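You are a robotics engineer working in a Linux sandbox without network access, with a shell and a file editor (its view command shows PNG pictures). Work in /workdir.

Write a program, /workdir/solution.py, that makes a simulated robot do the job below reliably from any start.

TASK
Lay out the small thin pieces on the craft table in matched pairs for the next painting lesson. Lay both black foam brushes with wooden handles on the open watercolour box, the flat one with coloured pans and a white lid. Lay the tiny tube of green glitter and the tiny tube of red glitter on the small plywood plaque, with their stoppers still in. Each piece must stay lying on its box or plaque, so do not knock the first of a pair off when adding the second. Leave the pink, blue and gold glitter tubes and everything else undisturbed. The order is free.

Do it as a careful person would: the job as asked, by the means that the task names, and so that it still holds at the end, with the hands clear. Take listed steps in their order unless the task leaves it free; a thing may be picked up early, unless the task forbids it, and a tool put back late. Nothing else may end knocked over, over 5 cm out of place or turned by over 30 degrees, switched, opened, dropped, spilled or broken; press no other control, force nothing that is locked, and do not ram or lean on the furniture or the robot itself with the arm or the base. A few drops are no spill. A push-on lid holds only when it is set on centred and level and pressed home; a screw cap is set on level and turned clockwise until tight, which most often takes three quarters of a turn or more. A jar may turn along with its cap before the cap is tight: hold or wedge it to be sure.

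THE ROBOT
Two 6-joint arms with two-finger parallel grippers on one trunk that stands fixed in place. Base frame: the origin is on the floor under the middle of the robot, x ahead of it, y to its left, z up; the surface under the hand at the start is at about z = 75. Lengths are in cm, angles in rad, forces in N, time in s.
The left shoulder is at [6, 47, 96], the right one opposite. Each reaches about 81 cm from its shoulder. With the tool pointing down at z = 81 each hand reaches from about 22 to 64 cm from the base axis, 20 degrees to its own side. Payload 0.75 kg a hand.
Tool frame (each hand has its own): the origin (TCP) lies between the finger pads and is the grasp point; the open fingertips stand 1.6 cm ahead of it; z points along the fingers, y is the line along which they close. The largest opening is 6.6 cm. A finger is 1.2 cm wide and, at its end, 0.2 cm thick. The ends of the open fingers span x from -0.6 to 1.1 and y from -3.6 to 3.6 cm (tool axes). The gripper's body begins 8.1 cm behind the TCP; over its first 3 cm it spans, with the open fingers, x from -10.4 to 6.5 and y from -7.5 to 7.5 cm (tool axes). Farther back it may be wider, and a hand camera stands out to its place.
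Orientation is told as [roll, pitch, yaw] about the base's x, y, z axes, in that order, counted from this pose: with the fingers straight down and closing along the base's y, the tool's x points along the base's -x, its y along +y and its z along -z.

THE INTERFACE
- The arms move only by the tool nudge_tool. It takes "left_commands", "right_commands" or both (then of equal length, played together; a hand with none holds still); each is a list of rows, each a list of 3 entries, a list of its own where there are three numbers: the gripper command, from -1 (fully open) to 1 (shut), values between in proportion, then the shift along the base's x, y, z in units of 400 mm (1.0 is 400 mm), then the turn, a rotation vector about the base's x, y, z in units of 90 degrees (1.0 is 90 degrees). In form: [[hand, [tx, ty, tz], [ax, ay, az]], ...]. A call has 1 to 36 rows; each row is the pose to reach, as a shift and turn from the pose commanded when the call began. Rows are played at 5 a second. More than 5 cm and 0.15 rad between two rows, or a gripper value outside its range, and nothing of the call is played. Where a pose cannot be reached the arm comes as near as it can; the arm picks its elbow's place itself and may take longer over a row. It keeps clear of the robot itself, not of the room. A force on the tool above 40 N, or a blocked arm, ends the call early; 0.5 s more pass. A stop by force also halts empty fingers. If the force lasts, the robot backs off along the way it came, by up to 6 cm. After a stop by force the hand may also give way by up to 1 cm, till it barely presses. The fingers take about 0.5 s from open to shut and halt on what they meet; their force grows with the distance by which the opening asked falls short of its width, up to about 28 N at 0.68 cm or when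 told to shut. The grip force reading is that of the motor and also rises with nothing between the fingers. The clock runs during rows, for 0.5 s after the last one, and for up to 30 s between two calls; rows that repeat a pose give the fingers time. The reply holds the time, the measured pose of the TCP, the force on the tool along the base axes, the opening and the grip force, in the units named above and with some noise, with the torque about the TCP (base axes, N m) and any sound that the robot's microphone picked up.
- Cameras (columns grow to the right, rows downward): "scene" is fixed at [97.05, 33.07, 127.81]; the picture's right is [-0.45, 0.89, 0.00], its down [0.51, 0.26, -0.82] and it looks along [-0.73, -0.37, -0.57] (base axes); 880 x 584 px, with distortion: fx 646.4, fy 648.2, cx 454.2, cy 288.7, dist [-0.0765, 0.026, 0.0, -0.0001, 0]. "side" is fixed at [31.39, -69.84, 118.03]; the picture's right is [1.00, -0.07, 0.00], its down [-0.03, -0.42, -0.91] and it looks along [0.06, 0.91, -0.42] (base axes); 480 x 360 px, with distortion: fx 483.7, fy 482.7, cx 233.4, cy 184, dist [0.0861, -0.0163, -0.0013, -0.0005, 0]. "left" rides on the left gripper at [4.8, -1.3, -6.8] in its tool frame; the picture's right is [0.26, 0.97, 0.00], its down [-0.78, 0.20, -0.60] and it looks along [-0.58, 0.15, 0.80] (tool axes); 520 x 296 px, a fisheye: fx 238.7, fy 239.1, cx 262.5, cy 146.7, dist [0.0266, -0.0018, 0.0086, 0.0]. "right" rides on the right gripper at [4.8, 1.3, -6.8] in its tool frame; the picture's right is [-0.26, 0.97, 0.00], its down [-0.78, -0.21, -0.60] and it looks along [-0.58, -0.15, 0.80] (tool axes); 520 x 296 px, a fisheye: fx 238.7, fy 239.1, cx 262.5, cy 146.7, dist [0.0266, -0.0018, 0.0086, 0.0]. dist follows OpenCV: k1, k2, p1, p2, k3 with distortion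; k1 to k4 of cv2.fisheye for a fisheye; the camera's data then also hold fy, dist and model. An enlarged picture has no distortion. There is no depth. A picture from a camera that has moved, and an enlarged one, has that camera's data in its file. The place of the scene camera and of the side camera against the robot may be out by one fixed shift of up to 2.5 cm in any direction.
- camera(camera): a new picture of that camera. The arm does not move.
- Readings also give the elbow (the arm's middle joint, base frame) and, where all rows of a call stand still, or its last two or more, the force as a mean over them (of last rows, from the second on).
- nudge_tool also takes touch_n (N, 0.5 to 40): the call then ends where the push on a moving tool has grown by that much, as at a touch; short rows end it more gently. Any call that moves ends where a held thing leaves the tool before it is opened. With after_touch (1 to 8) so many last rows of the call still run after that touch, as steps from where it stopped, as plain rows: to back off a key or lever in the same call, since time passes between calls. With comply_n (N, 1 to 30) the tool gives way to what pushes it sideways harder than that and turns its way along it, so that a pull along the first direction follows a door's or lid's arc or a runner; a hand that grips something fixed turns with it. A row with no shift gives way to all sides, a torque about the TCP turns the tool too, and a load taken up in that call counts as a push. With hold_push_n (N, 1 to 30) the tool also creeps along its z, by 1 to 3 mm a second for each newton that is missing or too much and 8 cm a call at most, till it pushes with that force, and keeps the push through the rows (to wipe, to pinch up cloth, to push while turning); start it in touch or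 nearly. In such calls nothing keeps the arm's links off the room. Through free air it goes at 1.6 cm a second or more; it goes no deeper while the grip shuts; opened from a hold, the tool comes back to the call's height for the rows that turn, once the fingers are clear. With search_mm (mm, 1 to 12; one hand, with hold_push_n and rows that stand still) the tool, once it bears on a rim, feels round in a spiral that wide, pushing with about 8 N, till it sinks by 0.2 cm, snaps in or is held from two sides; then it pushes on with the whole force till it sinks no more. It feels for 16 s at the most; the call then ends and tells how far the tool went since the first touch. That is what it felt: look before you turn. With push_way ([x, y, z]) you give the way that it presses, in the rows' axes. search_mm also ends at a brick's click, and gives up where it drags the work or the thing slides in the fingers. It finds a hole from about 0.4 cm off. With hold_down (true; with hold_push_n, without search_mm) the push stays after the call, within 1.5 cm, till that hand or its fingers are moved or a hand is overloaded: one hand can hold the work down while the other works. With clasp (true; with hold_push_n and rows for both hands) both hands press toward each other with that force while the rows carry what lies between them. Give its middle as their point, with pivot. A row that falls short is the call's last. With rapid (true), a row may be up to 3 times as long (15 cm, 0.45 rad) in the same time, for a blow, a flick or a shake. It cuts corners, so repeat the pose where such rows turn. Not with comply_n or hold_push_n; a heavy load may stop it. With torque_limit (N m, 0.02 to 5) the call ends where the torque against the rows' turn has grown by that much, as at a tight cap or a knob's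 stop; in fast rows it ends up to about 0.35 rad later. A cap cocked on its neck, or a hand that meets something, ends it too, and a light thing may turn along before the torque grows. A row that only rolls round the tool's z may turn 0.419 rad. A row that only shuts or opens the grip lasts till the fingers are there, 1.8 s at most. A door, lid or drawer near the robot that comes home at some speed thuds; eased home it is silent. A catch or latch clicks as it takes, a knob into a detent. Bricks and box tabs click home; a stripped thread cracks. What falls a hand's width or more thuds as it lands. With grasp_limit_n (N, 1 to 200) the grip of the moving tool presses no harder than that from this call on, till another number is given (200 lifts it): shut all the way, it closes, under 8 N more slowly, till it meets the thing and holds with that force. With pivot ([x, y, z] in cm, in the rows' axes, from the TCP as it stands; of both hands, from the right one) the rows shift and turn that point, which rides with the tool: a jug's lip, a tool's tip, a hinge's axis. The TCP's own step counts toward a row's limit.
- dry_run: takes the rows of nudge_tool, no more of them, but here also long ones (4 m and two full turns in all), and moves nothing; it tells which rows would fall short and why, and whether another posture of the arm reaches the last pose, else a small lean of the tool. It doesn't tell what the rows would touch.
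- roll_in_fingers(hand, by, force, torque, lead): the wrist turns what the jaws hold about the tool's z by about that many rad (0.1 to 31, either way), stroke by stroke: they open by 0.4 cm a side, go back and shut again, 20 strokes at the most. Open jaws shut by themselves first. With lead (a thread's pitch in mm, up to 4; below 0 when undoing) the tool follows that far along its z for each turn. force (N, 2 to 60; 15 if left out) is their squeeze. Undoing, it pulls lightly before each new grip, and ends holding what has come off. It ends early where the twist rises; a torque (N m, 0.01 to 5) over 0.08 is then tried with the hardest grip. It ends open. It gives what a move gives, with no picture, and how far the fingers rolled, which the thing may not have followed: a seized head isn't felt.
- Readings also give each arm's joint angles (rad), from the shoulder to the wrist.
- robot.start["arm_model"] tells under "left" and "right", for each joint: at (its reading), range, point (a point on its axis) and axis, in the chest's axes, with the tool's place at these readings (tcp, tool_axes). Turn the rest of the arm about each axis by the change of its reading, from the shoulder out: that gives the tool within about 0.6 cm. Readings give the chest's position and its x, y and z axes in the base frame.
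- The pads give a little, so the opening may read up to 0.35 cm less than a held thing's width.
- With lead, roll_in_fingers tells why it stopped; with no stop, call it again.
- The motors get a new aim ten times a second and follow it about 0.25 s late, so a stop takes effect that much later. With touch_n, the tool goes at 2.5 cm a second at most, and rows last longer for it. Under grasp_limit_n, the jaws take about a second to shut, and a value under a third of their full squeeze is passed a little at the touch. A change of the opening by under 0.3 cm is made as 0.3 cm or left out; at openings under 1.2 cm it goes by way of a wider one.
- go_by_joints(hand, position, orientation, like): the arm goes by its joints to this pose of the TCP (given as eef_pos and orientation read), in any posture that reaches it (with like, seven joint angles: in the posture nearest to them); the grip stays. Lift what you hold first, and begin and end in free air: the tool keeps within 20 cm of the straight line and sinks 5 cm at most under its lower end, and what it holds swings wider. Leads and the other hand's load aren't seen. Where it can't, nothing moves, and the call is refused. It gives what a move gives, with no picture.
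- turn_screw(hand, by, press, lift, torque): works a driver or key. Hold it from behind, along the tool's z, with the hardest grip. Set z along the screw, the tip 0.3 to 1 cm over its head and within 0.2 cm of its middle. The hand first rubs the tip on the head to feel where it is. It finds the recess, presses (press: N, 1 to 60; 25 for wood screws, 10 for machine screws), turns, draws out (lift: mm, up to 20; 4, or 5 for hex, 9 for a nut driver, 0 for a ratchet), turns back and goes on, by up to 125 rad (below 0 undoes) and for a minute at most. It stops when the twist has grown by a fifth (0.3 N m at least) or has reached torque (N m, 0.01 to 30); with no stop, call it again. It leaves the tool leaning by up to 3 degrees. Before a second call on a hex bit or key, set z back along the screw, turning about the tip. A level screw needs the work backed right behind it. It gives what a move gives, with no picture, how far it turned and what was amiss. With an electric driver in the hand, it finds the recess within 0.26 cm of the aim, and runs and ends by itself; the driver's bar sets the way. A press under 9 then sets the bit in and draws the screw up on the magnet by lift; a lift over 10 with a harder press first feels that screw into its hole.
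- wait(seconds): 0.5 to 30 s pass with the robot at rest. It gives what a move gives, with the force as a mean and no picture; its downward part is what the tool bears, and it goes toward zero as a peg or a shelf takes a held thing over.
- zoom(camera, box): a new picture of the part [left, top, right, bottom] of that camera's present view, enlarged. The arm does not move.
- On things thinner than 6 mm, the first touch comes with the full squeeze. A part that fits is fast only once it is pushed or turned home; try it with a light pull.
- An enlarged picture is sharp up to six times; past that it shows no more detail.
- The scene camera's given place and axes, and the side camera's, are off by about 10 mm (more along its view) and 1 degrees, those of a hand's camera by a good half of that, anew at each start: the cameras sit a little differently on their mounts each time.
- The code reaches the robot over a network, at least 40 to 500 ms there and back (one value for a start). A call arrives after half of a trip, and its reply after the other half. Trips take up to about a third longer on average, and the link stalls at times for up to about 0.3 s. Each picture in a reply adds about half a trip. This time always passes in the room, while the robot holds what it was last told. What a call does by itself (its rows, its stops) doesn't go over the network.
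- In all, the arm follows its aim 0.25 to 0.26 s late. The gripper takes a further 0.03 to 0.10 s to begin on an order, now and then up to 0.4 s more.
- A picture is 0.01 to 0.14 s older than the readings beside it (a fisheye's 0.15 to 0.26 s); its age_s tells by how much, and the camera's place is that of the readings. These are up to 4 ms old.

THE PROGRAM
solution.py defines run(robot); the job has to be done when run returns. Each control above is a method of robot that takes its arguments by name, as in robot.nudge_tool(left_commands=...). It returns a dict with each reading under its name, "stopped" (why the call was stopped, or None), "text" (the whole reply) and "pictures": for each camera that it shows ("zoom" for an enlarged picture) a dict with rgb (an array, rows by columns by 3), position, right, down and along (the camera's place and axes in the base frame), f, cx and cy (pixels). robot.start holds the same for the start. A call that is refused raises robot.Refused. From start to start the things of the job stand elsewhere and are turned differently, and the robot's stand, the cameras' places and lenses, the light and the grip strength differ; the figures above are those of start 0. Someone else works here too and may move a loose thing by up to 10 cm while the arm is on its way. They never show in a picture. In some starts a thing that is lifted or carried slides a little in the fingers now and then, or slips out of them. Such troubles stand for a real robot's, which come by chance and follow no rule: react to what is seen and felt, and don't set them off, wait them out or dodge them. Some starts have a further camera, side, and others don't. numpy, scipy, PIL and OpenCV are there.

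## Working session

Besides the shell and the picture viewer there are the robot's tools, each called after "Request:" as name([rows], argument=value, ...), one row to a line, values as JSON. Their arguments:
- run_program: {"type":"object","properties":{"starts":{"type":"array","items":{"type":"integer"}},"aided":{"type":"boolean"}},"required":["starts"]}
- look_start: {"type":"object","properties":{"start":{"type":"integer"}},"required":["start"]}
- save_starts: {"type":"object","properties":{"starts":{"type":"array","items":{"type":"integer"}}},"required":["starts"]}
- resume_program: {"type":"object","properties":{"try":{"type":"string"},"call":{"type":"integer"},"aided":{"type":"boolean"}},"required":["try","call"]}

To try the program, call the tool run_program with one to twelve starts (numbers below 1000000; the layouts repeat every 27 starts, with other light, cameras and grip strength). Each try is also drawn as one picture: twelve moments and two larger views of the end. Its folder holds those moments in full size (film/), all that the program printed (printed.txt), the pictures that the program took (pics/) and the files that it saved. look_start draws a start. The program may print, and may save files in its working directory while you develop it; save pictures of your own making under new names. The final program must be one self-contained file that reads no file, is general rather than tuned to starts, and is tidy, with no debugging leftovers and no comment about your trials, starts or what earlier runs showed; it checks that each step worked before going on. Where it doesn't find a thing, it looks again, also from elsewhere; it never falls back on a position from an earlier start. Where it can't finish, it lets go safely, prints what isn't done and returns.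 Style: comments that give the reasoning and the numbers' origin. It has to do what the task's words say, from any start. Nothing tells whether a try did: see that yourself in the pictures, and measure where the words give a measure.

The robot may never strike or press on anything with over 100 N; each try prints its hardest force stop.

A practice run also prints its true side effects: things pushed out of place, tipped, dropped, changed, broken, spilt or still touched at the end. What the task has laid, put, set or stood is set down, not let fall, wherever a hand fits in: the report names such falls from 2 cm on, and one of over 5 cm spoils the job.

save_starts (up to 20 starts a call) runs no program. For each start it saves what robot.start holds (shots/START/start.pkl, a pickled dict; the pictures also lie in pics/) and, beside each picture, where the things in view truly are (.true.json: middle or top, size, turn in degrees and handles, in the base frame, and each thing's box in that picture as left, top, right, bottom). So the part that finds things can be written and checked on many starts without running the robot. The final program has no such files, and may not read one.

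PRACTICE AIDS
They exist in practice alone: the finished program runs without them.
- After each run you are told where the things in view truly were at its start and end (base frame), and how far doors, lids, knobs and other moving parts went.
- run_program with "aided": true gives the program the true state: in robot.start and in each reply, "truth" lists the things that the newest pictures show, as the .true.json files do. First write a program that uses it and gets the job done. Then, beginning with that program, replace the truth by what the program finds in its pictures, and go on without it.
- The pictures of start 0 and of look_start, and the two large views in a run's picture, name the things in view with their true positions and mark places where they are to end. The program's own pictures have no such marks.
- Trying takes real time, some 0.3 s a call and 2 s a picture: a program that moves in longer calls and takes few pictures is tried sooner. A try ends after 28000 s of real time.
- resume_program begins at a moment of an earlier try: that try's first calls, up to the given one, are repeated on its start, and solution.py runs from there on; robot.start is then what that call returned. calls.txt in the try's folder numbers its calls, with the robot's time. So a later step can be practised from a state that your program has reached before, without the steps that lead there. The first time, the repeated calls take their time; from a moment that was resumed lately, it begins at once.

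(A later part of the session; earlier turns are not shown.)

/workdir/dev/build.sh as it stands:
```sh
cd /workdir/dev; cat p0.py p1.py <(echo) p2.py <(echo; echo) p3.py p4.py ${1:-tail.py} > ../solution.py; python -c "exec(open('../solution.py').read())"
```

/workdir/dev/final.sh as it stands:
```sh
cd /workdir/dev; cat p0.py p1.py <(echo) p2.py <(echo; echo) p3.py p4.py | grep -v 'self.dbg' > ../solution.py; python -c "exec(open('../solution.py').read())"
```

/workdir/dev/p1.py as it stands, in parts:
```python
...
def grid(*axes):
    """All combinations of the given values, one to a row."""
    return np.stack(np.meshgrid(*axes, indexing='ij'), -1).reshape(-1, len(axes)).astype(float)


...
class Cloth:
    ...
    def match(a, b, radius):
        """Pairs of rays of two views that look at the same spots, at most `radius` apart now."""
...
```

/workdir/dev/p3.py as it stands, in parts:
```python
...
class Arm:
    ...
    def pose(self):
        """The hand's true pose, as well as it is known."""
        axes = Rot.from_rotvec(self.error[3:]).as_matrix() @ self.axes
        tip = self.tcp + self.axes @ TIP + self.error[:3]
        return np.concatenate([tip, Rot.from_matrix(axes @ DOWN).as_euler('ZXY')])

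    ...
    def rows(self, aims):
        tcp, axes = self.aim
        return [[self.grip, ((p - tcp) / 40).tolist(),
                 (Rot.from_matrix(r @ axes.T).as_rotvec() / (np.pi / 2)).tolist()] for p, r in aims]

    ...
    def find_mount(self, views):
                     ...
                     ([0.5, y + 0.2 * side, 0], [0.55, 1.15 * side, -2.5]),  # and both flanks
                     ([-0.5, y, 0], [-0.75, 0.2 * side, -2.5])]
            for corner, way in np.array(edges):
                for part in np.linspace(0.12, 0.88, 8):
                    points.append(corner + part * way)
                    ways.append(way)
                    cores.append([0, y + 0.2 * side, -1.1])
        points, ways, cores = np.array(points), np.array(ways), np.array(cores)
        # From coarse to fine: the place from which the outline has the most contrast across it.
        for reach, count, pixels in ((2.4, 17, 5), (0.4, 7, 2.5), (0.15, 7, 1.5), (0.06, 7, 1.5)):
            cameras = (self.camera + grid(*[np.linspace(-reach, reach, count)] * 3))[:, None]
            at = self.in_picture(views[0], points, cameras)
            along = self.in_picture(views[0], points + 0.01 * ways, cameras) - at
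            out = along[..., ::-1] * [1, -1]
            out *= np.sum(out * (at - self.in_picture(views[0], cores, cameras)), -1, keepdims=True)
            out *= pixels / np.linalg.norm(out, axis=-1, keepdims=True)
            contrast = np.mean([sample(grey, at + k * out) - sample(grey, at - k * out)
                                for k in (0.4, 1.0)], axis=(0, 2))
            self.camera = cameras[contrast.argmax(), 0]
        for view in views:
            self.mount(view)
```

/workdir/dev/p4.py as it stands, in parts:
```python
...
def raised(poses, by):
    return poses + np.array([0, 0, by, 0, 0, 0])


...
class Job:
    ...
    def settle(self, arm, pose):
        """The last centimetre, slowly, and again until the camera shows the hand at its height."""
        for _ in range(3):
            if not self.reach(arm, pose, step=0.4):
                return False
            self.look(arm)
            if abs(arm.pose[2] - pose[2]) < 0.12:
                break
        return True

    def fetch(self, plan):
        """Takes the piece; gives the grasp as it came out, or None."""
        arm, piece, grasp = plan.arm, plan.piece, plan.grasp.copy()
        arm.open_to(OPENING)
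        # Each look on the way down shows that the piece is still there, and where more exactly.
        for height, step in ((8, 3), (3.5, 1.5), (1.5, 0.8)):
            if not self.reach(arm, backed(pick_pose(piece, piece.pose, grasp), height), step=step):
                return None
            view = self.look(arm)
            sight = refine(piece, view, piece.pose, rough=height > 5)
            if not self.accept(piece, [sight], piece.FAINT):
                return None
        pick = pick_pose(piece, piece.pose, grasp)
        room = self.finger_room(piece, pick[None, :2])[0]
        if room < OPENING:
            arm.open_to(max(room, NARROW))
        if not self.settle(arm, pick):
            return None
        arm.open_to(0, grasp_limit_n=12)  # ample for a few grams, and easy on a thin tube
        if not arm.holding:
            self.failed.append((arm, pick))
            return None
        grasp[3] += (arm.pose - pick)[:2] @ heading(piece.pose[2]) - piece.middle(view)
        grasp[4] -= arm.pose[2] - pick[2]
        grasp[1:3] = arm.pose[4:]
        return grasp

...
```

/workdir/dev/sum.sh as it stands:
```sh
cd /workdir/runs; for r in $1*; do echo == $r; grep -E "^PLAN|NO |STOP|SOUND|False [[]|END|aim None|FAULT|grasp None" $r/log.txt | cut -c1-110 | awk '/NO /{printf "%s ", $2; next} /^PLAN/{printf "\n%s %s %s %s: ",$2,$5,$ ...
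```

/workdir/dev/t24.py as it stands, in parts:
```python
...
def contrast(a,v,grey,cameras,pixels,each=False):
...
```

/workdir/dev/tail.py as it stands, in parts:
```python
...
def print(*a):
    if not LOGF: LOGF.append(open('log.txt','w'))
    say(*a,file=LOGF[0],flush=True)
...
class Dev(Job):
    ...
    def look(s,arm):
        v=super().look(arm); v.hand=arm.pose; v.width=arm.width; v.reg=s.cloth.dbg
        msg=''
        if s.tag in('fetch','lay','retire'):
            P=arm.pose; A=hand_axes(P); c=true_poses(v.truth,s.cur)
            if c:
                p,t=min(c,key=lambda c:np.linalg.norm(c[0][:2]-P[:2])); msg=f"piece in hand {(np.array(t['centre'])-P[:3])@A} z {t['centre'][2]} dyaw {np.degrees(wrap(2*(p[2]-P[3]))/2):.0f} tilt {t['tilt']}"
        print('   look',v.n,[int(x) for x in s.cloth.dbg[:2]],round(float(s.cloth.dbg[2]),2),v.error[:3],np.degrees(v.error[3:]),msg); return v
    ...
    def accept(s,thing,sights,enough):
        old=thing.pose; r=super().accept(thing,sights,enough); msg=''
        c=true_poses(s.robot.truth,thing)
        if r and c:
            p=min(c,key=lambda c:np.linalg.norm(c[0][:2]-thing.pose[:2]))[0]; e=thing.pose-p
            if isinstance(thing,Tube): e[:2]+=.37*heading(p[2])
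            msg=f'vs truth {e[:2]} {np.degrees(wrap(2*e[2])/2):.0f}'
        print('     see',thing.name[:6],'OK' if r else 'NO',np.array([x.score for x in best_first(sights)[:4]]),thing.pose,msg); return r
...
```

```bash
cd /workdir/dev; cat > t27.py <<'E'
import glob,re,numpy as np
np.set_printoptions(precision=2,suppress=True,linewidth=200)
for kind in('grasp','laid'):
  first=[];rows=[]
  for f in sorted(glob.glob('../runs/01[5-9]*/log.txt')):
    L=open(f).read().split('\n')
    for i,l in enumerate(L):
        if l.startswith(kind):
            seq=[]; j=i-1; goal=None
            while L[j].startswith('   look') and L[j-1].startswith('   go'):
                m=re.match(r'   go . \w+ (\[.*?\]) err \[(.*?)\].* F (\d+)',L[j-1])
                if goal and m[1]!=goal: break
                goal=m[1]; seq.insert(0,(float(m[2].split()[2]),int(m[3]))); j-=2
            if seq:
                first.append(seq[0][0])
                if max(abs(s[0]) for s in seq)>.2: rows.append((f[8:20],seq,l[-6:]))
  print(kind,len(first),np.percentile(first,[0,5,25,50,75,95,100]))
  for r in rows: print('  ',r)
E
python t27.py
```

```text
grasp 170 [-0.11 -0.08 -0.03  0.01  0.05  0.5   0.86]
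   ('018_start163', [(0.53, 10), (0.52, 20), (0.47, 14)], '] 1.08')
   ('018_start170', [(0.24, 17), (0.22, 19), (0.23, 16)], ' ] 1.1')
   ('018_start170', [(0.43, 17), (0.39, 14), (0.31, 11)], '2] 1.1')
   ('018_start182', [(0.8, 20), (0.81, 22), (0.8, 16)], 'e 2.01')
   ('018_start182', [(0.8, 30), (0.81, 17), (0.85, 24)], 'e 1.68')
   ('018_start182', [(0.27, 9), (0.14, 12), (0.02, 14)], '] 0.78')
   ('019_start163', [(0.49, 22), (0.41, 8), (0.4, 16)], '] 1.08')
   ('019_start163', [(0.25, 19), (0.14, 11), (-0.03, 12)], '] 1.12')
   ('019_start170', [(0.14, 10), (-0.27, 6), (-0.11, 15)], '8] 1.1')
   ('019_start182', [(0.5, 29), (0.56, 15), (0.6, 15)], '] 0.81')
   ('019_start185', [(0.24, 16), (0.15, 14), (0.12, 16)], '] 1.08')
   ('019_start187', [(0.57, 21), (0.59, 21), (0.61, 19)], 'e 2.55')
   ('019_start187', [(0.46, 25), (0.48, 17), (0.48, 20)], '7] 1.1')
   ('019_start187', [(0.57, 24), (0.6, 23), (0.61, 25)], '1] 1.1')
   ('019_start187', [(0.56, 34), (0.59, 30), (0.61, 36)], '4] 1.1')
   ('019_start187', [(0.86, 21), (0.59, 21), (0.61, 14)], '3] 1.1')
   ('019_start190', [(0.58, 21), (0.53, 21), (0.55, 18)], '] 1.11')
laid 119 [-0.43 -0.27 -0.03  0.01  0.1   0.26  0.48]
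   ('015_start138', [(-0.27, 16), (0.04, 16)], 'aid 37')
   ('015_start141', [(0.26, 11), (-0.21, 7), (-0.17, 5)], 'aid 84')
   ('015_start143', [(0.26, 6), (-0.18, 20), (0.01, 9)], 'aid 61')
   ('016_start150', [(0.22, 7), (0.02, 22)], 'aid 59')
   ('016_start150', [(0.48, 9), (0.33, 10), (-0.0, 5)], 'id 111')
   ('016_start151', [(-0.24, 6), (-0.14, 20)], 'aid 75')
   ('016_start151', [(0.25, 11), (-0.11, 10)], 'id 152')
   ('016_start151', [(0.28, 8), (-0.0, 14)], 'id 177')
   ('016_start154', [(0.22, 15), (-0.22, 7), (-0.08, 30)], 'aid 85')
   ('017_start146', [(0.26, 14), (0.1, 19)], 'id 111')
   ('017_start159', [(-0.31, 19), (0.21, 13), (0.09, 19)], 'aid 38')
   ('017_start161', [(0.22, 8), (-0.03, 14)], 'aid 61')
   ('018_start167', [(0.28, 7), (-0.15, 20)], 'aid 72')
   ('018_start167', [(0.21, 3), (-0.28, 11), (-0.01, 8)], 'id 138')
   ('018_start170', [(-0.17, 16), (-0.13, 9), (-0.22, 21)], 'id 145')
   ('018_start170', [(0.15, 7), (-0.21, 11), (-0.06, 22)], 'id 211')
   ('018_start178', [(0.25, 12), (0.05, 4)], 'id 195')
   ('019_start163', [(0.11, 16), (-0.37, 11), (0.01, 18)], 'aid 75')
   ('019_start163', [(0.16, 6), (-0.41, 8), (-0.0, 24)], 'id 149')
   ('019_start170', [(0.3, 9), (0.19, 19), (0.11, 21)], 'id 194')
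   ('019_start182', [(-0.37, 13), (-0.05, 26)], 'id 373')
   ('019_start187', [(-0.43, 15), (-0.5, 12), (-0.16, 7)], 'id 122')
   ('019_start187', [(-0.31, 14), (-0.22, 12), (0.11, 10)], 'id 198')
   ('019_start187', [(-0.27, 21), (-0.29, 23), (0.18, 13)], 'id 263')
   ('019_start190', [(-0.3, 5), (-0.07, 21)], 'id 155')
```

```bash
cd /workdir/dev; python - <<'E'
p3=open('p3.py').read(); p4=open('p4.py').read()
def sub(s,a,b,n=1):
    assert s.count(a)==n,(a,s.count(a)); return s.replace(a,b)
p3=sub(p3,'''        # From coarse to fine: the place from which the outline has the most contrast across it.
        for reach, count, pixels in ((2.4, 17, 5), (0.4, 7, 2.5), (0.15, 7, 1.5), (0.06, 7, 1.5)):
            cameras = (self.camera + grid(*[np.linspace(-reach, reach, count)] * 3))[:, None]
''','''        # From coarse to fine: the place from which the outline has the most contrast across it.
        # Many places are followed up at once, since one that fits only some edges may lead at first.
        best = self.told_camera[None, None]
        for reach, count, pixels in ((2.4, 25, 4), (0.2, 5, 2), (0.1, 5, 1.5), (0.04, 5, 1.5)):
            cameras = (best + grid(*[np.linspace(-reach, reach, count)] * 3)).reshape(-1, 1, 3)
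''')
p3=sub(p3,'''            self.camera = cameras[contrast.argmax(), 0]
''','''            best = cameras[np.argsort(-contrast)[:40]]
        self.camera = best[0, 0]
''')
p3=sub(p3,"since one that fits only some edges may lead at first.","as one that fits only some edges may lead at first.")
p4=sub(p4,'''        for _ in range(3):
            if not self.reach(arm, pose, step=0.4):
                return False
            self.look(arm)
            if abs(arm.pose[2] - pose[2]) < 0.12:
                break
        return True
''','''        before = np.inf
        for _ in range(3):
            if not self.reach(arm, pose, step=0.4):
                return False
            self.look(arm)
            above = arm.pose[2] - pose[2]
            if abs(above) < 0.12:
                break
            if above > 0.3 and abs(above - before) < 0.1:
                # It has landed on something. Eased off and set back, the fingers can still slide.
                return self.reach(arm, raised(arm.pose, 0.5), arm.pose, step=0.4)
            before = above
        return True
''')
p4=sub(p4,'''            if not self.accept(piece, [sight], piece.FAINT):
                return None
''','''            if not self.accept(piece, [sight], piece.FAINT):
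                self.failed.append((arm, arm.pose))
                return None
''')
open('p3.py','w').write(p3); open('p4.py','w').write(p4)
E
awk 'length>100' p[0-4].py; sed -i "s/^FAULTS=.*/FAULTS=[]/" tail.py; bash build.sh
```

```text
(no output)
```

Request:
run_program(starts=[187,191,192,193,194,195,196], aided=true)

```text
start 187: the program ran to its end; ended at 236 s after 115 calls; force stops 0; side effects: none; picture: runs/020_start187/film.png
truly, at the start (base frame, cm): foam brush middle [36.1, 2.8, 75.6], turned 21.0 degrees; paint box middle [57.3, 6.5, 75.8], turned 101.0 degrees; foam brush middle [31.7, 25.7, 75.6], turned 23.0 degrees; glitter tube middle [40.6, -10.1, 75.6], turned -170.0 degrees; plywood plaque middle [54.9, -23.2, 75.3], turned -168.0 degrees; glitter tube middle [39.7, -20.2, 75.6], turned 165.0 degrees; stopper middle [39.3, -22.4, 75.7], turned 165.0 degrees; stopper middle [41.3, -12.3, 75.7], turned -170.0 degrees; sponge middle [57.5, 24.0, 76.6]; lemon yellow marker cap middle [68.0, -25.7, 83.8], turned -175.0 degrees; white marker cap middle [68.7, -23.1, 83.9], turned 165.0 degrees; small cotton boll middle [63.7, -34.1, 78.8], turned 180.0 degrees; cotton boll middle [64.8, -31.3, 79.1], turned 180.0 degrees; statice sprig middle [64.1, -35.1, 79.3], turned 180.0 degrees; bunny tail middle [65.4, -32.7, 79.9], turned 180.0 degrees; grey marker cap middle [69.3, -28.6, 84.5], turned -116.0 degrees
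truly, at the end (base frame, cm): foam brush middle [59.5, 8.3, 77.0], turned -75.0 degrees; paint box middle [57.3, 6.5, 75.8], turned 101.0 degrees; foam brush middle [62.1, 8.8, 77.0], turned 101.0 degrees; glitter tube middle [53.7, -23.7, 76.2], turned 51.0 degrees; plywood plaque middle [54.9, -23.2, 75.3], turned -168.0 degrees; glitter tube middle [56.1, -21.5, 76.2], turned -131.0 degrees; white paint jar lid middle [58.0, 37.0, 79.7], turned -90.0 degrees; stopper middle [51.8, -22.4, 76.3], turned 51.0 degrees; white paint jar middle [58.0, 37.0, 77.5], turned -90.0 degrees; sponge middle [57.5, 24.0, 76.6]; pink paint jar lid middle [58.0, 45.0, 79.7], turned -90.0 degrees; pink paint jar middle [58.0, 45.0, 77.5], turned -90.0 degrees; stopper middle [58.0, -22.8, 76.3], turned -131.0 degrees; small cotton boll middle [63.7, -34.1, 78.8], turned 180.0 degrees; statice sprig middle [64.1, -35.1, 79.3], turned 180.0 degrees; bunny tail middle [65.4, -32.7, 79.9], turned 180.0 degrees
END [1, 1, 1, 1] [1, 1, 1, 1]

start 191: the program ran to its end; ended at 218 s after 124 calls; force stops 0; side effects: none; picture: runs/020_start191/film.png
truly, at the start (base frame, cm): foam brush middle [26.1, 1.3, 75.6], turned -59.0 degrees; paint box middle [45.2, 5.6, 75.8], turned 87.0 degrees; foam brush middle [34.2, 25.2, 75.6], turned 85.0 degrees; glitter tube middle [30.6, -10.1, 75.6], turned -170.0 degrees; plywood plaque middle [48.6, -22.8, 75.3], turned 16.0 degrees; glitter tube middle [29.7, -20.2, 75.6], turned 165.0 degrees; stopper middle [31.3, -12.3, 75.7], turned -170.0 degrees; stopper middle [29.3, -22.4, 75.7], turned 165.0 degrees; white marker cap middle [58.7, -23.1, 83.9], turned 165.0 degrees; lemon yellow marker cap middle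 [58.0, -25.7, 83.8], turned -175.0 degrees; pale pink marker cap middle [61.1, -21.4, 84.0], turned 7.0 degrees; grey marker cap middle [59.3, -28.6, 84.5], turned -116.0 degrees; royal blue marker cap middle [61.5, -26.4, 85.8], turned 3.0 degrees; cotton boll middle [54.8, -31.3, 79.1], turned 180.0 degrees; ivory marker cap middle [62.8, -25.4, 85.7], turned 30.0 degrees; bunny tail middle [55.4, -32.7, 79.9], turned 180.0 degrees
truly, at the end (base frame, cm): foam brush middle [50.2, 6.6, 77.1], turned -94.0 degrees; paint box middle [45.2, 5.6, 75.8], turned 88.0 degrees; foam brush middle [47.0, 5.6, 77.0], turned 87.0 degrees; glitter tube middle [49.1, -21.2, 76.2], turned 43.0 degrees; plywood plaque middle [48.6, -22.8, 75.3], turned 16.0 degrees; glitter tube middle [47.3, -23.4, 76.2], turned 49.0 degrees; white paint jar lid middle [48.0, 37.0, 79.7], turned -90.0 degrees; white paint jar middle [48.0, 37.0, 77.5], turned -90.0 degrees; sponge middle [47.5, 24.0, 76.6]; pink paint jar lid middle [48.0, 45.0, 79.7], turned -90.0 degrees; statice sprig middle [54.1, -35.1, 79.3], turned 180.0 degrees; small cotton boll middle [53.7, -34.1, 78.8], turned 180.0 degrees; stopper middle [48.9, -25.1, 76.3], turned 49.0 degrees; bunny tail middle [55.4, -32.7, 79.9], turned 180.0 degrees; cotton boll middle [54.8, -31.3, 79.1], turned 180.0 degrees; pink paint jar middle [48.0, 45.0, 77.5], turned -90.0 degrees
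END [1, 1, 1, 1] [1, 1, 1, 1]

start 192: the program ran to its end; ended at 261 s after 150 calls; force stops 0; side effects: none; picture: runs/020_start192/film.png
truly, at the start (base frame, cm): foam brush middle [28.4, 8.1, 75.6], turned 163.0 degrees; paint box middle [45.9, 5.4, 75.8], turned 88.0 degrees; foam brush middle [36.2, 29.4, 75.6], turned 17.0 degrees; glitter tube middle [35.6, -10.1, 75.6], turned -170.0 degrees; plywood plaque middle [54.0, -22.8, 75.3], turned 28.0 degrees; glitter tube middle [34.7, -20.2, 75.6], turned 165.0 degrees; stopper middle [36.3, -12.3, 75.7], turned -170.0 degrees; stopper middle [34.3, -22.4, 75.7], turned 165.0 degrees; sponge middle [52.5, 24.0, 76.6]; white marker cap middle [63.7, -23.1, 83.9], turned 165.0 degrees; lemon yellow marker cap middle [63.0, -25.7, 83.8], turned -175.0 degrees; white paint jar lid middle [53.0, 37.0, 79.7], turned -90.0 degrees; clay-filled pot middle [65.0, -0.8, 77.0], turned 180.0 degrees; pale pink marker cap middle [66.1, -21.4, 84.0], turned 7.0 degrees; grey marker cap middle [64.3, -28.6, 84.5], turned -116.0 degrees; cotton boll middle [59.8, -31.3, 79.1], turned 180.0 degrees
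truly, at the end (base frame, cm): foam brush middle [47.5, 5.4, 77.1], turned 88.0 degrees; paint box middle [45.9, 5.4, 75.8], turned 88.0 degrees; foam brush middle [50.8, 5.6, 77.0], turned -91.0 degrees; glitter tube middle [52.2, -23.8, 76.2], turned 41.0 degrees; plywood plaque middle [54.0, -22.8, 75.3], turned 28.0 degrees; glitter tube middle [54.9, -22.0, 76.2], turned -142.0 degrees; white paint jar lid middle [53.0, 37.0, 79.7], turned -90.0 degrees; white paint jar middle [53.0, 37.0, 77.5], turned -90.0 degrees; pink paint jar lid middle [53.0, 45.0, 79.7], turned -90.0 degrees; sponge middle [52.5, 24.0, 76.6]; stopper middle [50.7, -22.1, 76.3], turned 41.0 degrees; pink paint jar middle [53.0, 45.0, 77.5], turned -90.0 degrees; small cotton boll middle [58.7, -34.1, 78.8], turned 180.0 degrees; statice sprig middle [59.1, -35.1, 79.3], turned 180.0 degrees; bunny tail middle [60.4, -32.7, 79.9], turned 180.0 degrees; cotton boll middle [59.8, -31.3, 79.1], turned 180.0 degrees
END [1, 1, 1, 1] [1, 1, 1, 1]

start 193: the program ran to its end; ended at 225 s after 130 calls; force stops 0; side effects: none; picture: runs/020_start193/film.png
truly, at the start (base frame, cm): foam brush middle [41.3, 6.1, 75.6], turned -89.0 degrees; paint box middle [53.7, 0.4, 75.8], turned 176.0 degrees; foam brush middle [31.5, 13.6, 75.6], turned -117.0 degrees; glitter tube middle [40.6, -15.1, 75.6], turned -170.0 degrees; plywood plaque middle [55.2, -13.9, 75.3], turned -138.0 degrees; glitter tube middle [39.7, -25.2, 75.6], turned 165.0 degrees; stopper middle [41.2, -17.3, 75.7], turned -170.0 degrees; stopper middle [39.3, -27.4, 75.7], turned 165.0 degrees; sponge middle [57.5, 19.0, 76.6]; white paint jar lid middle [58.0, 32.0, 79.7], turned -90.0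 degrees; white paint jar middle [58.0, 32.0, 77.5], turned -90.0 degrees; white marker cap middle [68.7, -28.1, 83.9], turned 165.0 degrees; pink paint jar lid middle [58.0, 40.0, 79.7], turned -90.0 degrees; lemon yellow marker cap middle [68.0, -30.7, 83.8], turned -175.0 degrees; clay-filled pot middle [67.8, -13.3, 77.0], turned 30.0 degrees; pale pink marker cap middle [71.1, -26.4, 84.0], turned 7.0 degrees
truly, at the end (base frame, cm): foam brush middle [52.3, 1.9, 77.1], turned -2.0 degrees; paint box middle [53.6, 0.6, 75.8], turned 176.0 degrees; foam brush middle [52.4, 5.6, 77.0], turned 178.0 degrees; glitter tube middle [55.5, -12.1, 76.2], turned 93.0 degrees; plywood plaque middle [55.2, -13.9, 75.3], turned -138.0 degrees; glitter tube middle [54.9, -15.1, 76.2], turned -100.0 degrees; white paint jar lid middle [58.0, 32.0, 79.7], turned -90.0 degrees; pink paint jar lid middle [58.0, 40.0, 79.7], turned -90.0 degrees; white paint jar middle [58.0, 32.0, 77.5], turned -90.0 degrees; pink paint jar middle [58.0, 40.0, 77.5], turned -90.0 degrees; sponge middle [57.5, 19.0, 76.6]; small cotton boll middle [63.7, -39.1, 78.8], turned 180.0 degrees; stopper middle [57.2, -15.3, 76.3], turned -100.0 degrees; statice sprig middle [64.1, -40.1, 79.3], turned 180.0 degrees; cotton boll middle [64.8, -36.3, 79.1], turned 180.0 degrees; bunny tail middle [65.4, -37.7, 79.9], turned 180.0 degrees
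END [1, 1, 1, 1] [1, 1, 1, 1]

start 194: the program ran to its end; ended at 251 s after 146 calls; force stops 0; side effects: none; picture: runs/020_start194/film.png
truly, at the start (base frame, cm): foam brush middle [26.2, 2.4, 75.6], turned -92.0 degrees; paint box middle [49.3, 7.8, 75.8], turned 80.0 degrees; foam brush middle [28.8, 13.3, 75.6], turned 171.0 degrees; glitter tube middle [35.6, -10.1, 75.6], turned -170.0 degrees; plywood plaque middle [51.9, -10.8, 75.3], turned -18.0 degrees; glitter tube middle [34.7, -20.2, 75.6], turned 165.0 degrees; stopper middle [34.3, -22.4, 75.7], turned 165.0 degrees; stopper middle [36.3, -12.3, 75.7], turned -170.0 degrees; lemon yellow marker cap middle [63.0, -25.7, 83.8], turned -175.0 degrees; sponge middle [52.5, 24.0, 76.6]; white marker cap middle [63.7, -23.1, 83.9], turned 165.0 degrees; grey marker cap middle [64.3, -28.6, 84.5], turned -116.0 degrees; cotton boll middle [59.8, -31.3, 79.1], turned 180.0 degrees; pale pink marker cap middle [66.1, -21.4, 84.0], turned 7.0 degrees; royal blue marker cap middle [66.5, -26.4, 85.8], turned 3.0 degrees; bunny tail middle [60.4, -32.7, 79.9], turned 180.0 degrees
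truly, at the end (base frame, cm): foam brush middle [51.0, 7.8, 77.0], turned -102.0 degrees; paint box middle [49.3, 7.8, 75.8], turned 80.0 degrees; foam brush middle [54.3, 7.2, 77.0], turned 79.0 degrees; glitter tube middle [51.6, -12.1, 76.2], turned 97.0 degrees; plywood plaque middle [51.9, -10.8, 75.3], turned -18.0 degrees; glitter tube middle [50.3, -9.2, 76.2], turned -84.0 degrees; white paint jar lid middle [53.0, 37.0, 79.7], turned -90.0 degrees; white paint jar middle [53.0, 37.0, 77.5], turned -90.0 degrees; sponge middle [52.5, 24.0, 76.6]; small cotton boll middle [58.7, -34.1, 78.8], turned 180.0 degrees; statice sprig middle [59.1, -35.1, 79.3], turned 180.0 degrees; bunny tail middle [60.4, -32.7, 79.9], turned 180.0 degrees; cotton boll middle [59.8, -31.3, 79.1], turned 180.0 degrees; seed head middle [60.6, -35.4, 79.4], turned 180.0 degrees; stopper middle [49.4, -12.6, 76.3], turned 97.0 degrees; glue jar lid middle [61.5, 39.0, 79.7], turned -90.0 degrees
END [1, 1, 1, 1] [1, 1, 1, 1]

start 195: the program ran to its end; ended at 295 s after 162 calls; force stops 0; side effects: none; picture: runs/020_start195/film.png
truly, at the start (base frame, cm): foam brush middle [27.2, 3.6, 75.6], turned -142.0 degrees; paint box middle [50.7, 6.3, 75.8], turned 3.0 degrees; foam brush middle [29.5, 21.0, 75.6], turned -56.0 degrees; glitter tube middle [35.6, -10.1, 75.6], turned -170.0 degrees; plywood plaque middle [48.6, -15.9, 75.3], turned -172.0 degrees; glitter tube middle [34.7, -20.2, 75.6], turned 165.0 degrees; stopper middle [36.3, -12.3, 75.7], turned -170.0 degrees; stopper middle [34.3, -22.4, 75.7], turned 165.0 degrees; white marker cap middle [63.7, -23.1, 83.9], turned 165.0 degrees; lemon yellow marker cap middle [63.0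, -25.7, 83.8], turned -175.0 degrees; sponge middle [52.5, 24.0, 76.6]; pale pink marker cap middle [66.1, -21.4, 84.0], turned 7.0 degrees; clay-filled pot middle [62.8, -8.3, 77.0], turned 30.0 degrees; grey marker cap middle [64.3, -28.6, 84.5], turned -116.0 degrees; cotton boll middle [59.8, -31.3, 79.1], turned 180.0 degrees; royal blue marker cap middle [66.5, -26.4, 85.8], turned 3.0 degrees
truly, at the end (base frame, cm): foam brush middle [51.2, 1.1, 77.1], turned 4.0 degrees; paint box middle [50.7, 6.3, 75.8], turned 3.0 degrees; foam brush middle [50.7, 4.6, 77.0], turned -176.0 degrees; glitter tube middle [49.5, -14.2, 76.2], turned 67.0 degrees; plywood plaque middle [48.6, -15.9, 75.3], turned -172.0 degrees; glitter tube middle [48.5, -17.4, 76.2], turned 73.0 degrees; white paint jar lid middle [53.0, 37.0, 79.7], turned -90.0 degrees; white paint jar middle [53.0, 37.0, 77.5], turned -90.0 degrees; sponge middle [52.5, 24.0, 76.6]; pink paint jar lid middle [53.0, 45.0, 79.7], turned -90.0 degrees; stopper middle [50.7, -18.3, 76.3], turned 73.0 degrees; small cotton boll middle [58.7, -34.1, 78.8], turned 180.0 degrees; statice sprig middle [59.1, -35.1, 79.3], turned 180.0 degrees; pink paint jar middle [53.0, 45.0, 77.5], turned -90.0 degrees; stopper middle [47.4, -13.4, 76.3], turned 67.0 degrees; bunny tail middle [60.4, -32.7, 79.9], turned 180.0 degrees
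END [1, 1, 1, 1] [1, 1, 1, 1]

start 196: the program ran to its end; ended at 204 s after 119 calls; force stops 0; side effects: none; picture: runs/020_start196/film.png
truly, at the start (base frame, cm): foam brush middle [27.1, 5.3, 75.6], turned 45.0 degrees; paint box middle [47.9, 0.8, 75.8], turned 5.0 degrees; foam brush middle [37.2, 19.1, 75.6], turned -110.0 degrees; glitter tube middle [35.6, -10.1, 75.6], turned -170.0 degrees; plywood plaque middle [48.5, -18.2, 75.3], turned 124.0 degrees; glitter tube middle [34.7, -20.1, 75.6], turned 165.0 degrees; stopper middle [34.3, -22.4, 75.7], turned 165.0 degrees; sponge middle [52.5, 24.0, 76.6]; stopper middle [36.3, -12.3, 75.7], turned -170.0 degrees; lemon yellow marker cap middle [63.0, -25.7, 83.8], turned -175.0 degrees; small cotton boll middle [58.7, -34.1, 78.8], turned 180.0 degrees; cotton boll middle [59.8, -31.2, 79.1], turned -180.0 degrees; white paint jar lid middle [53.0, 37.0, 79.7], turned -90.0 degrees; white marker cap middle [63.7, -23.1, 83.9], turned 165.0 degrees; statice sprig middle [59.1, -35.1, 79.3], turned 180.0 degrees; bunny tail middle [60.4, -32.7, 79.9], turned -180.0 degrees
truly, at the end (base frame, cm): foam brush middle [47.9, -4.6, 77.1], turned 8.0 degrees; paint box middle [47.9, 0.8, 75.8], turned 5.0 degrees; foam brush middle [48.0, -1.0, 77.0], turned -174.0 degrees; glitter tube middle [48.9, -20.2, 76.2], turned 72.0 degrees; plywood plaque middle [48.5, -18.2, 75.3], turned 124.0 degrees; glitter tube middle [48.9, -16.8, 76.2], turned -107.0 degrees; white paint jar lid middle [53.0, 37.0, 79.7], turned -90.0 degrees; stopper middle [46.7, -19.7, 76.3], turned 72.0 degrees; white paint jar middle [53.0, 37.0, 77.5], turned -90.0 degrees; sponge middle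 [52.5, 24.0, 76.6]; pink paint jar lid middle [53.0, 45.0, 79.7], turned -90.0 degrees; small cotton boll middle [58.7, -34.1, 78.8], turned 180.0 degrees; statice sprig middle [59.1, -35.1, 79.3], turned 180.0 degrees; stopper middle [51.1, -17.2, 76.3], turned -107.0 degrees; pink paint jar middle [53.0, 45.0, 77.5], turned -90.0 degrees; bunny tail middle [60.4, -32.7, 79.9], turned -180.0 degrees
END [1, 1, 1, 1] [1, 1, 1, 1]
```

```bash
cd /workdir/dev && bash sum.sh 020; python ev.py '020*'
```

```text
== 020_start187

red right 4.5 : 
green right 1.6 : 
first left 15.1 : 
second left 7.1 : <END [('red glitter tube', True), ('green glitter tube', True), ('first foam brush', True), ('second foam brush> 
== 020_start191

green right 4.3 : 
red right 1.9 : 
first left 3.6 : 
second left 5.9 : <END [('red glitter tube', True), ('green glitter tube', True), ('first foam brush', True), ('second foam brush> 
== 020_start192

green right 3.8 : second 
red right 2.1 : second 
second left 3.4 : 
first left 3.3 : <END [('red glitter tube', True), ('green glitter tube', True), ('first foam brush', True), ('second foam brush> 
== 020_start193

green right 4.8 : 
red right 1.6 : 
second left 6.1 : 
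first left 5.7 : <END [('red glitter tube', True), ('green glitter tube', True), ('first foam brush', True), ('second foam brush> 
== 020_start194

green right 5.3 : second 
red right 2.1 : second 
second left 5.6 : 
first left 3.9 : <END [('red glitter tube', True), ('green glitter tube', True), ('first foam brush', True), ('second foam brush> 
== 020_start195

red right 4.1 : first second 
green right 1.7 : first second 
second left 5.1 : first 
first left 4.3 : <END [('red glitter tube', True), ('green glitter tube', True), ('first foam brush', True), ('second foam brush> 
== 020_start196

red right 4.4 : 
green right 2.1 : 
first left 5.0 : 
second right 6.6 : <END [('red glitter tube', True), ('green glitter tube', True), ('first foam brush', True), ('second foam brush> 
020_start187 r fall 0.7 moved 0.4 in 1.6/-0.0 st2.3 | r fall 0.6 moved 0.0 in 2.8/1.1 st2.3 | b fall 0.8 moved 0.2 in 1.5/0.5 | b fall 0.8 moved 0.4 in 4.2/0.5
020_start191 r fall 0.7 moved 0.2 in 1.6/-0.4 st2.3 | r fall 0.6 moved 0.1 in 2.8/0.8 st2.3 | b fall 0.4 moved 0.2 in 4.8/1.8 | b fall 0.2 moved 0.1 in 1.7/0.7
020_start192 r fall 0.6 moved 0.1 in 2.5/0.8 st2.3 | r fall 0.6 moved 0.1 in 2.7/0.6 st2.3 | b fall 0.2 moved 0.1 in 5.1/1.8 | b fall 0.5 moved 0.0 in 1.8/1.5
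020_start193 r fall 0.6 moved 0.1 in 1.9/0.3 st2.3 | r fall 0.6 moved 0.0 in 2.3/0.7 st2.3 | b fall 0.3 moved 0.0 in 1.7/0.2 | b fall 0.0 moved 0.1 in 5.5/0.5
020_start194 r fall 0.5 moved 0.3 in 1.7/0.5 st2.3 | r fall 0.7 moved 0.1 in 2.0/0.6 st2.4 | b fall 0.6 moved 0.0 in 1.7/1.6 | b fall 0.5 moved 0.0 in 5.0/1.6
020_start195 r fall 0.6 moved 0.1 in 1.5/0.4 st2.4 | r fall 0.7 moved 0.1 in 1.4/0.4 st2.2 | b fall 0.4 moved 0.0 in 5.0/1.8 | b fall 0.5 moved 0.2 in 1.5/1.4
020_start196 r fall 0.7 moved 0.1 in 1.9/0.3 st2.2 | r fall 0.6 moved 0.0 in 2.2/0.7 st2.3 | b fall 0.6 moved 0.3 in 4.9/1.8 | b fall 0.2 moved 0.1 in 1.3/1.0
```

```bash
cd /workdir/dev && mkdir -p bak/c6 && cp p?.py tail.py bak/c6/ && bash final.sh; cd ..; wc -l solution.py; awk 'length>100' solution.py; python -m pyflakes solution.py 2>&1 | head; grep -nE "dbg|truth|pickle|open\(|print\(|TODO|start [0-9]|trial" solution.py; python - <<'E'
import ast,re
src=open('/workdir/solution.py').read(); t=ast.parse(src)
names=[n.name for n in ast.walk(t) if isinstance(n,(ast.FunctionDef,ast.ClassDef))]+[x.id for n in ast.walk(t) if isinstance(n,ast.Assign) for x in ast.walk(n.targets[0]) if isinstance(x,ast.Name)]+[x.attr for n in ast.walk(t) if isinstance(n,ast.Assign) for x in ast.walk(n.targets[0]) if isinstance(x,ast.Attribute)]
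print([n for n in set(names) if len(re.findall(r'\b'+n+r'\b',src))<2])
E
```

```text
1428 solution.py
python3.13: No module named pyflakes
1415:        print('Not done: ' + '; '.join(faults) + '.' if faults else
1424:        print(f'Stopped early: {error!r}')
['force']
```

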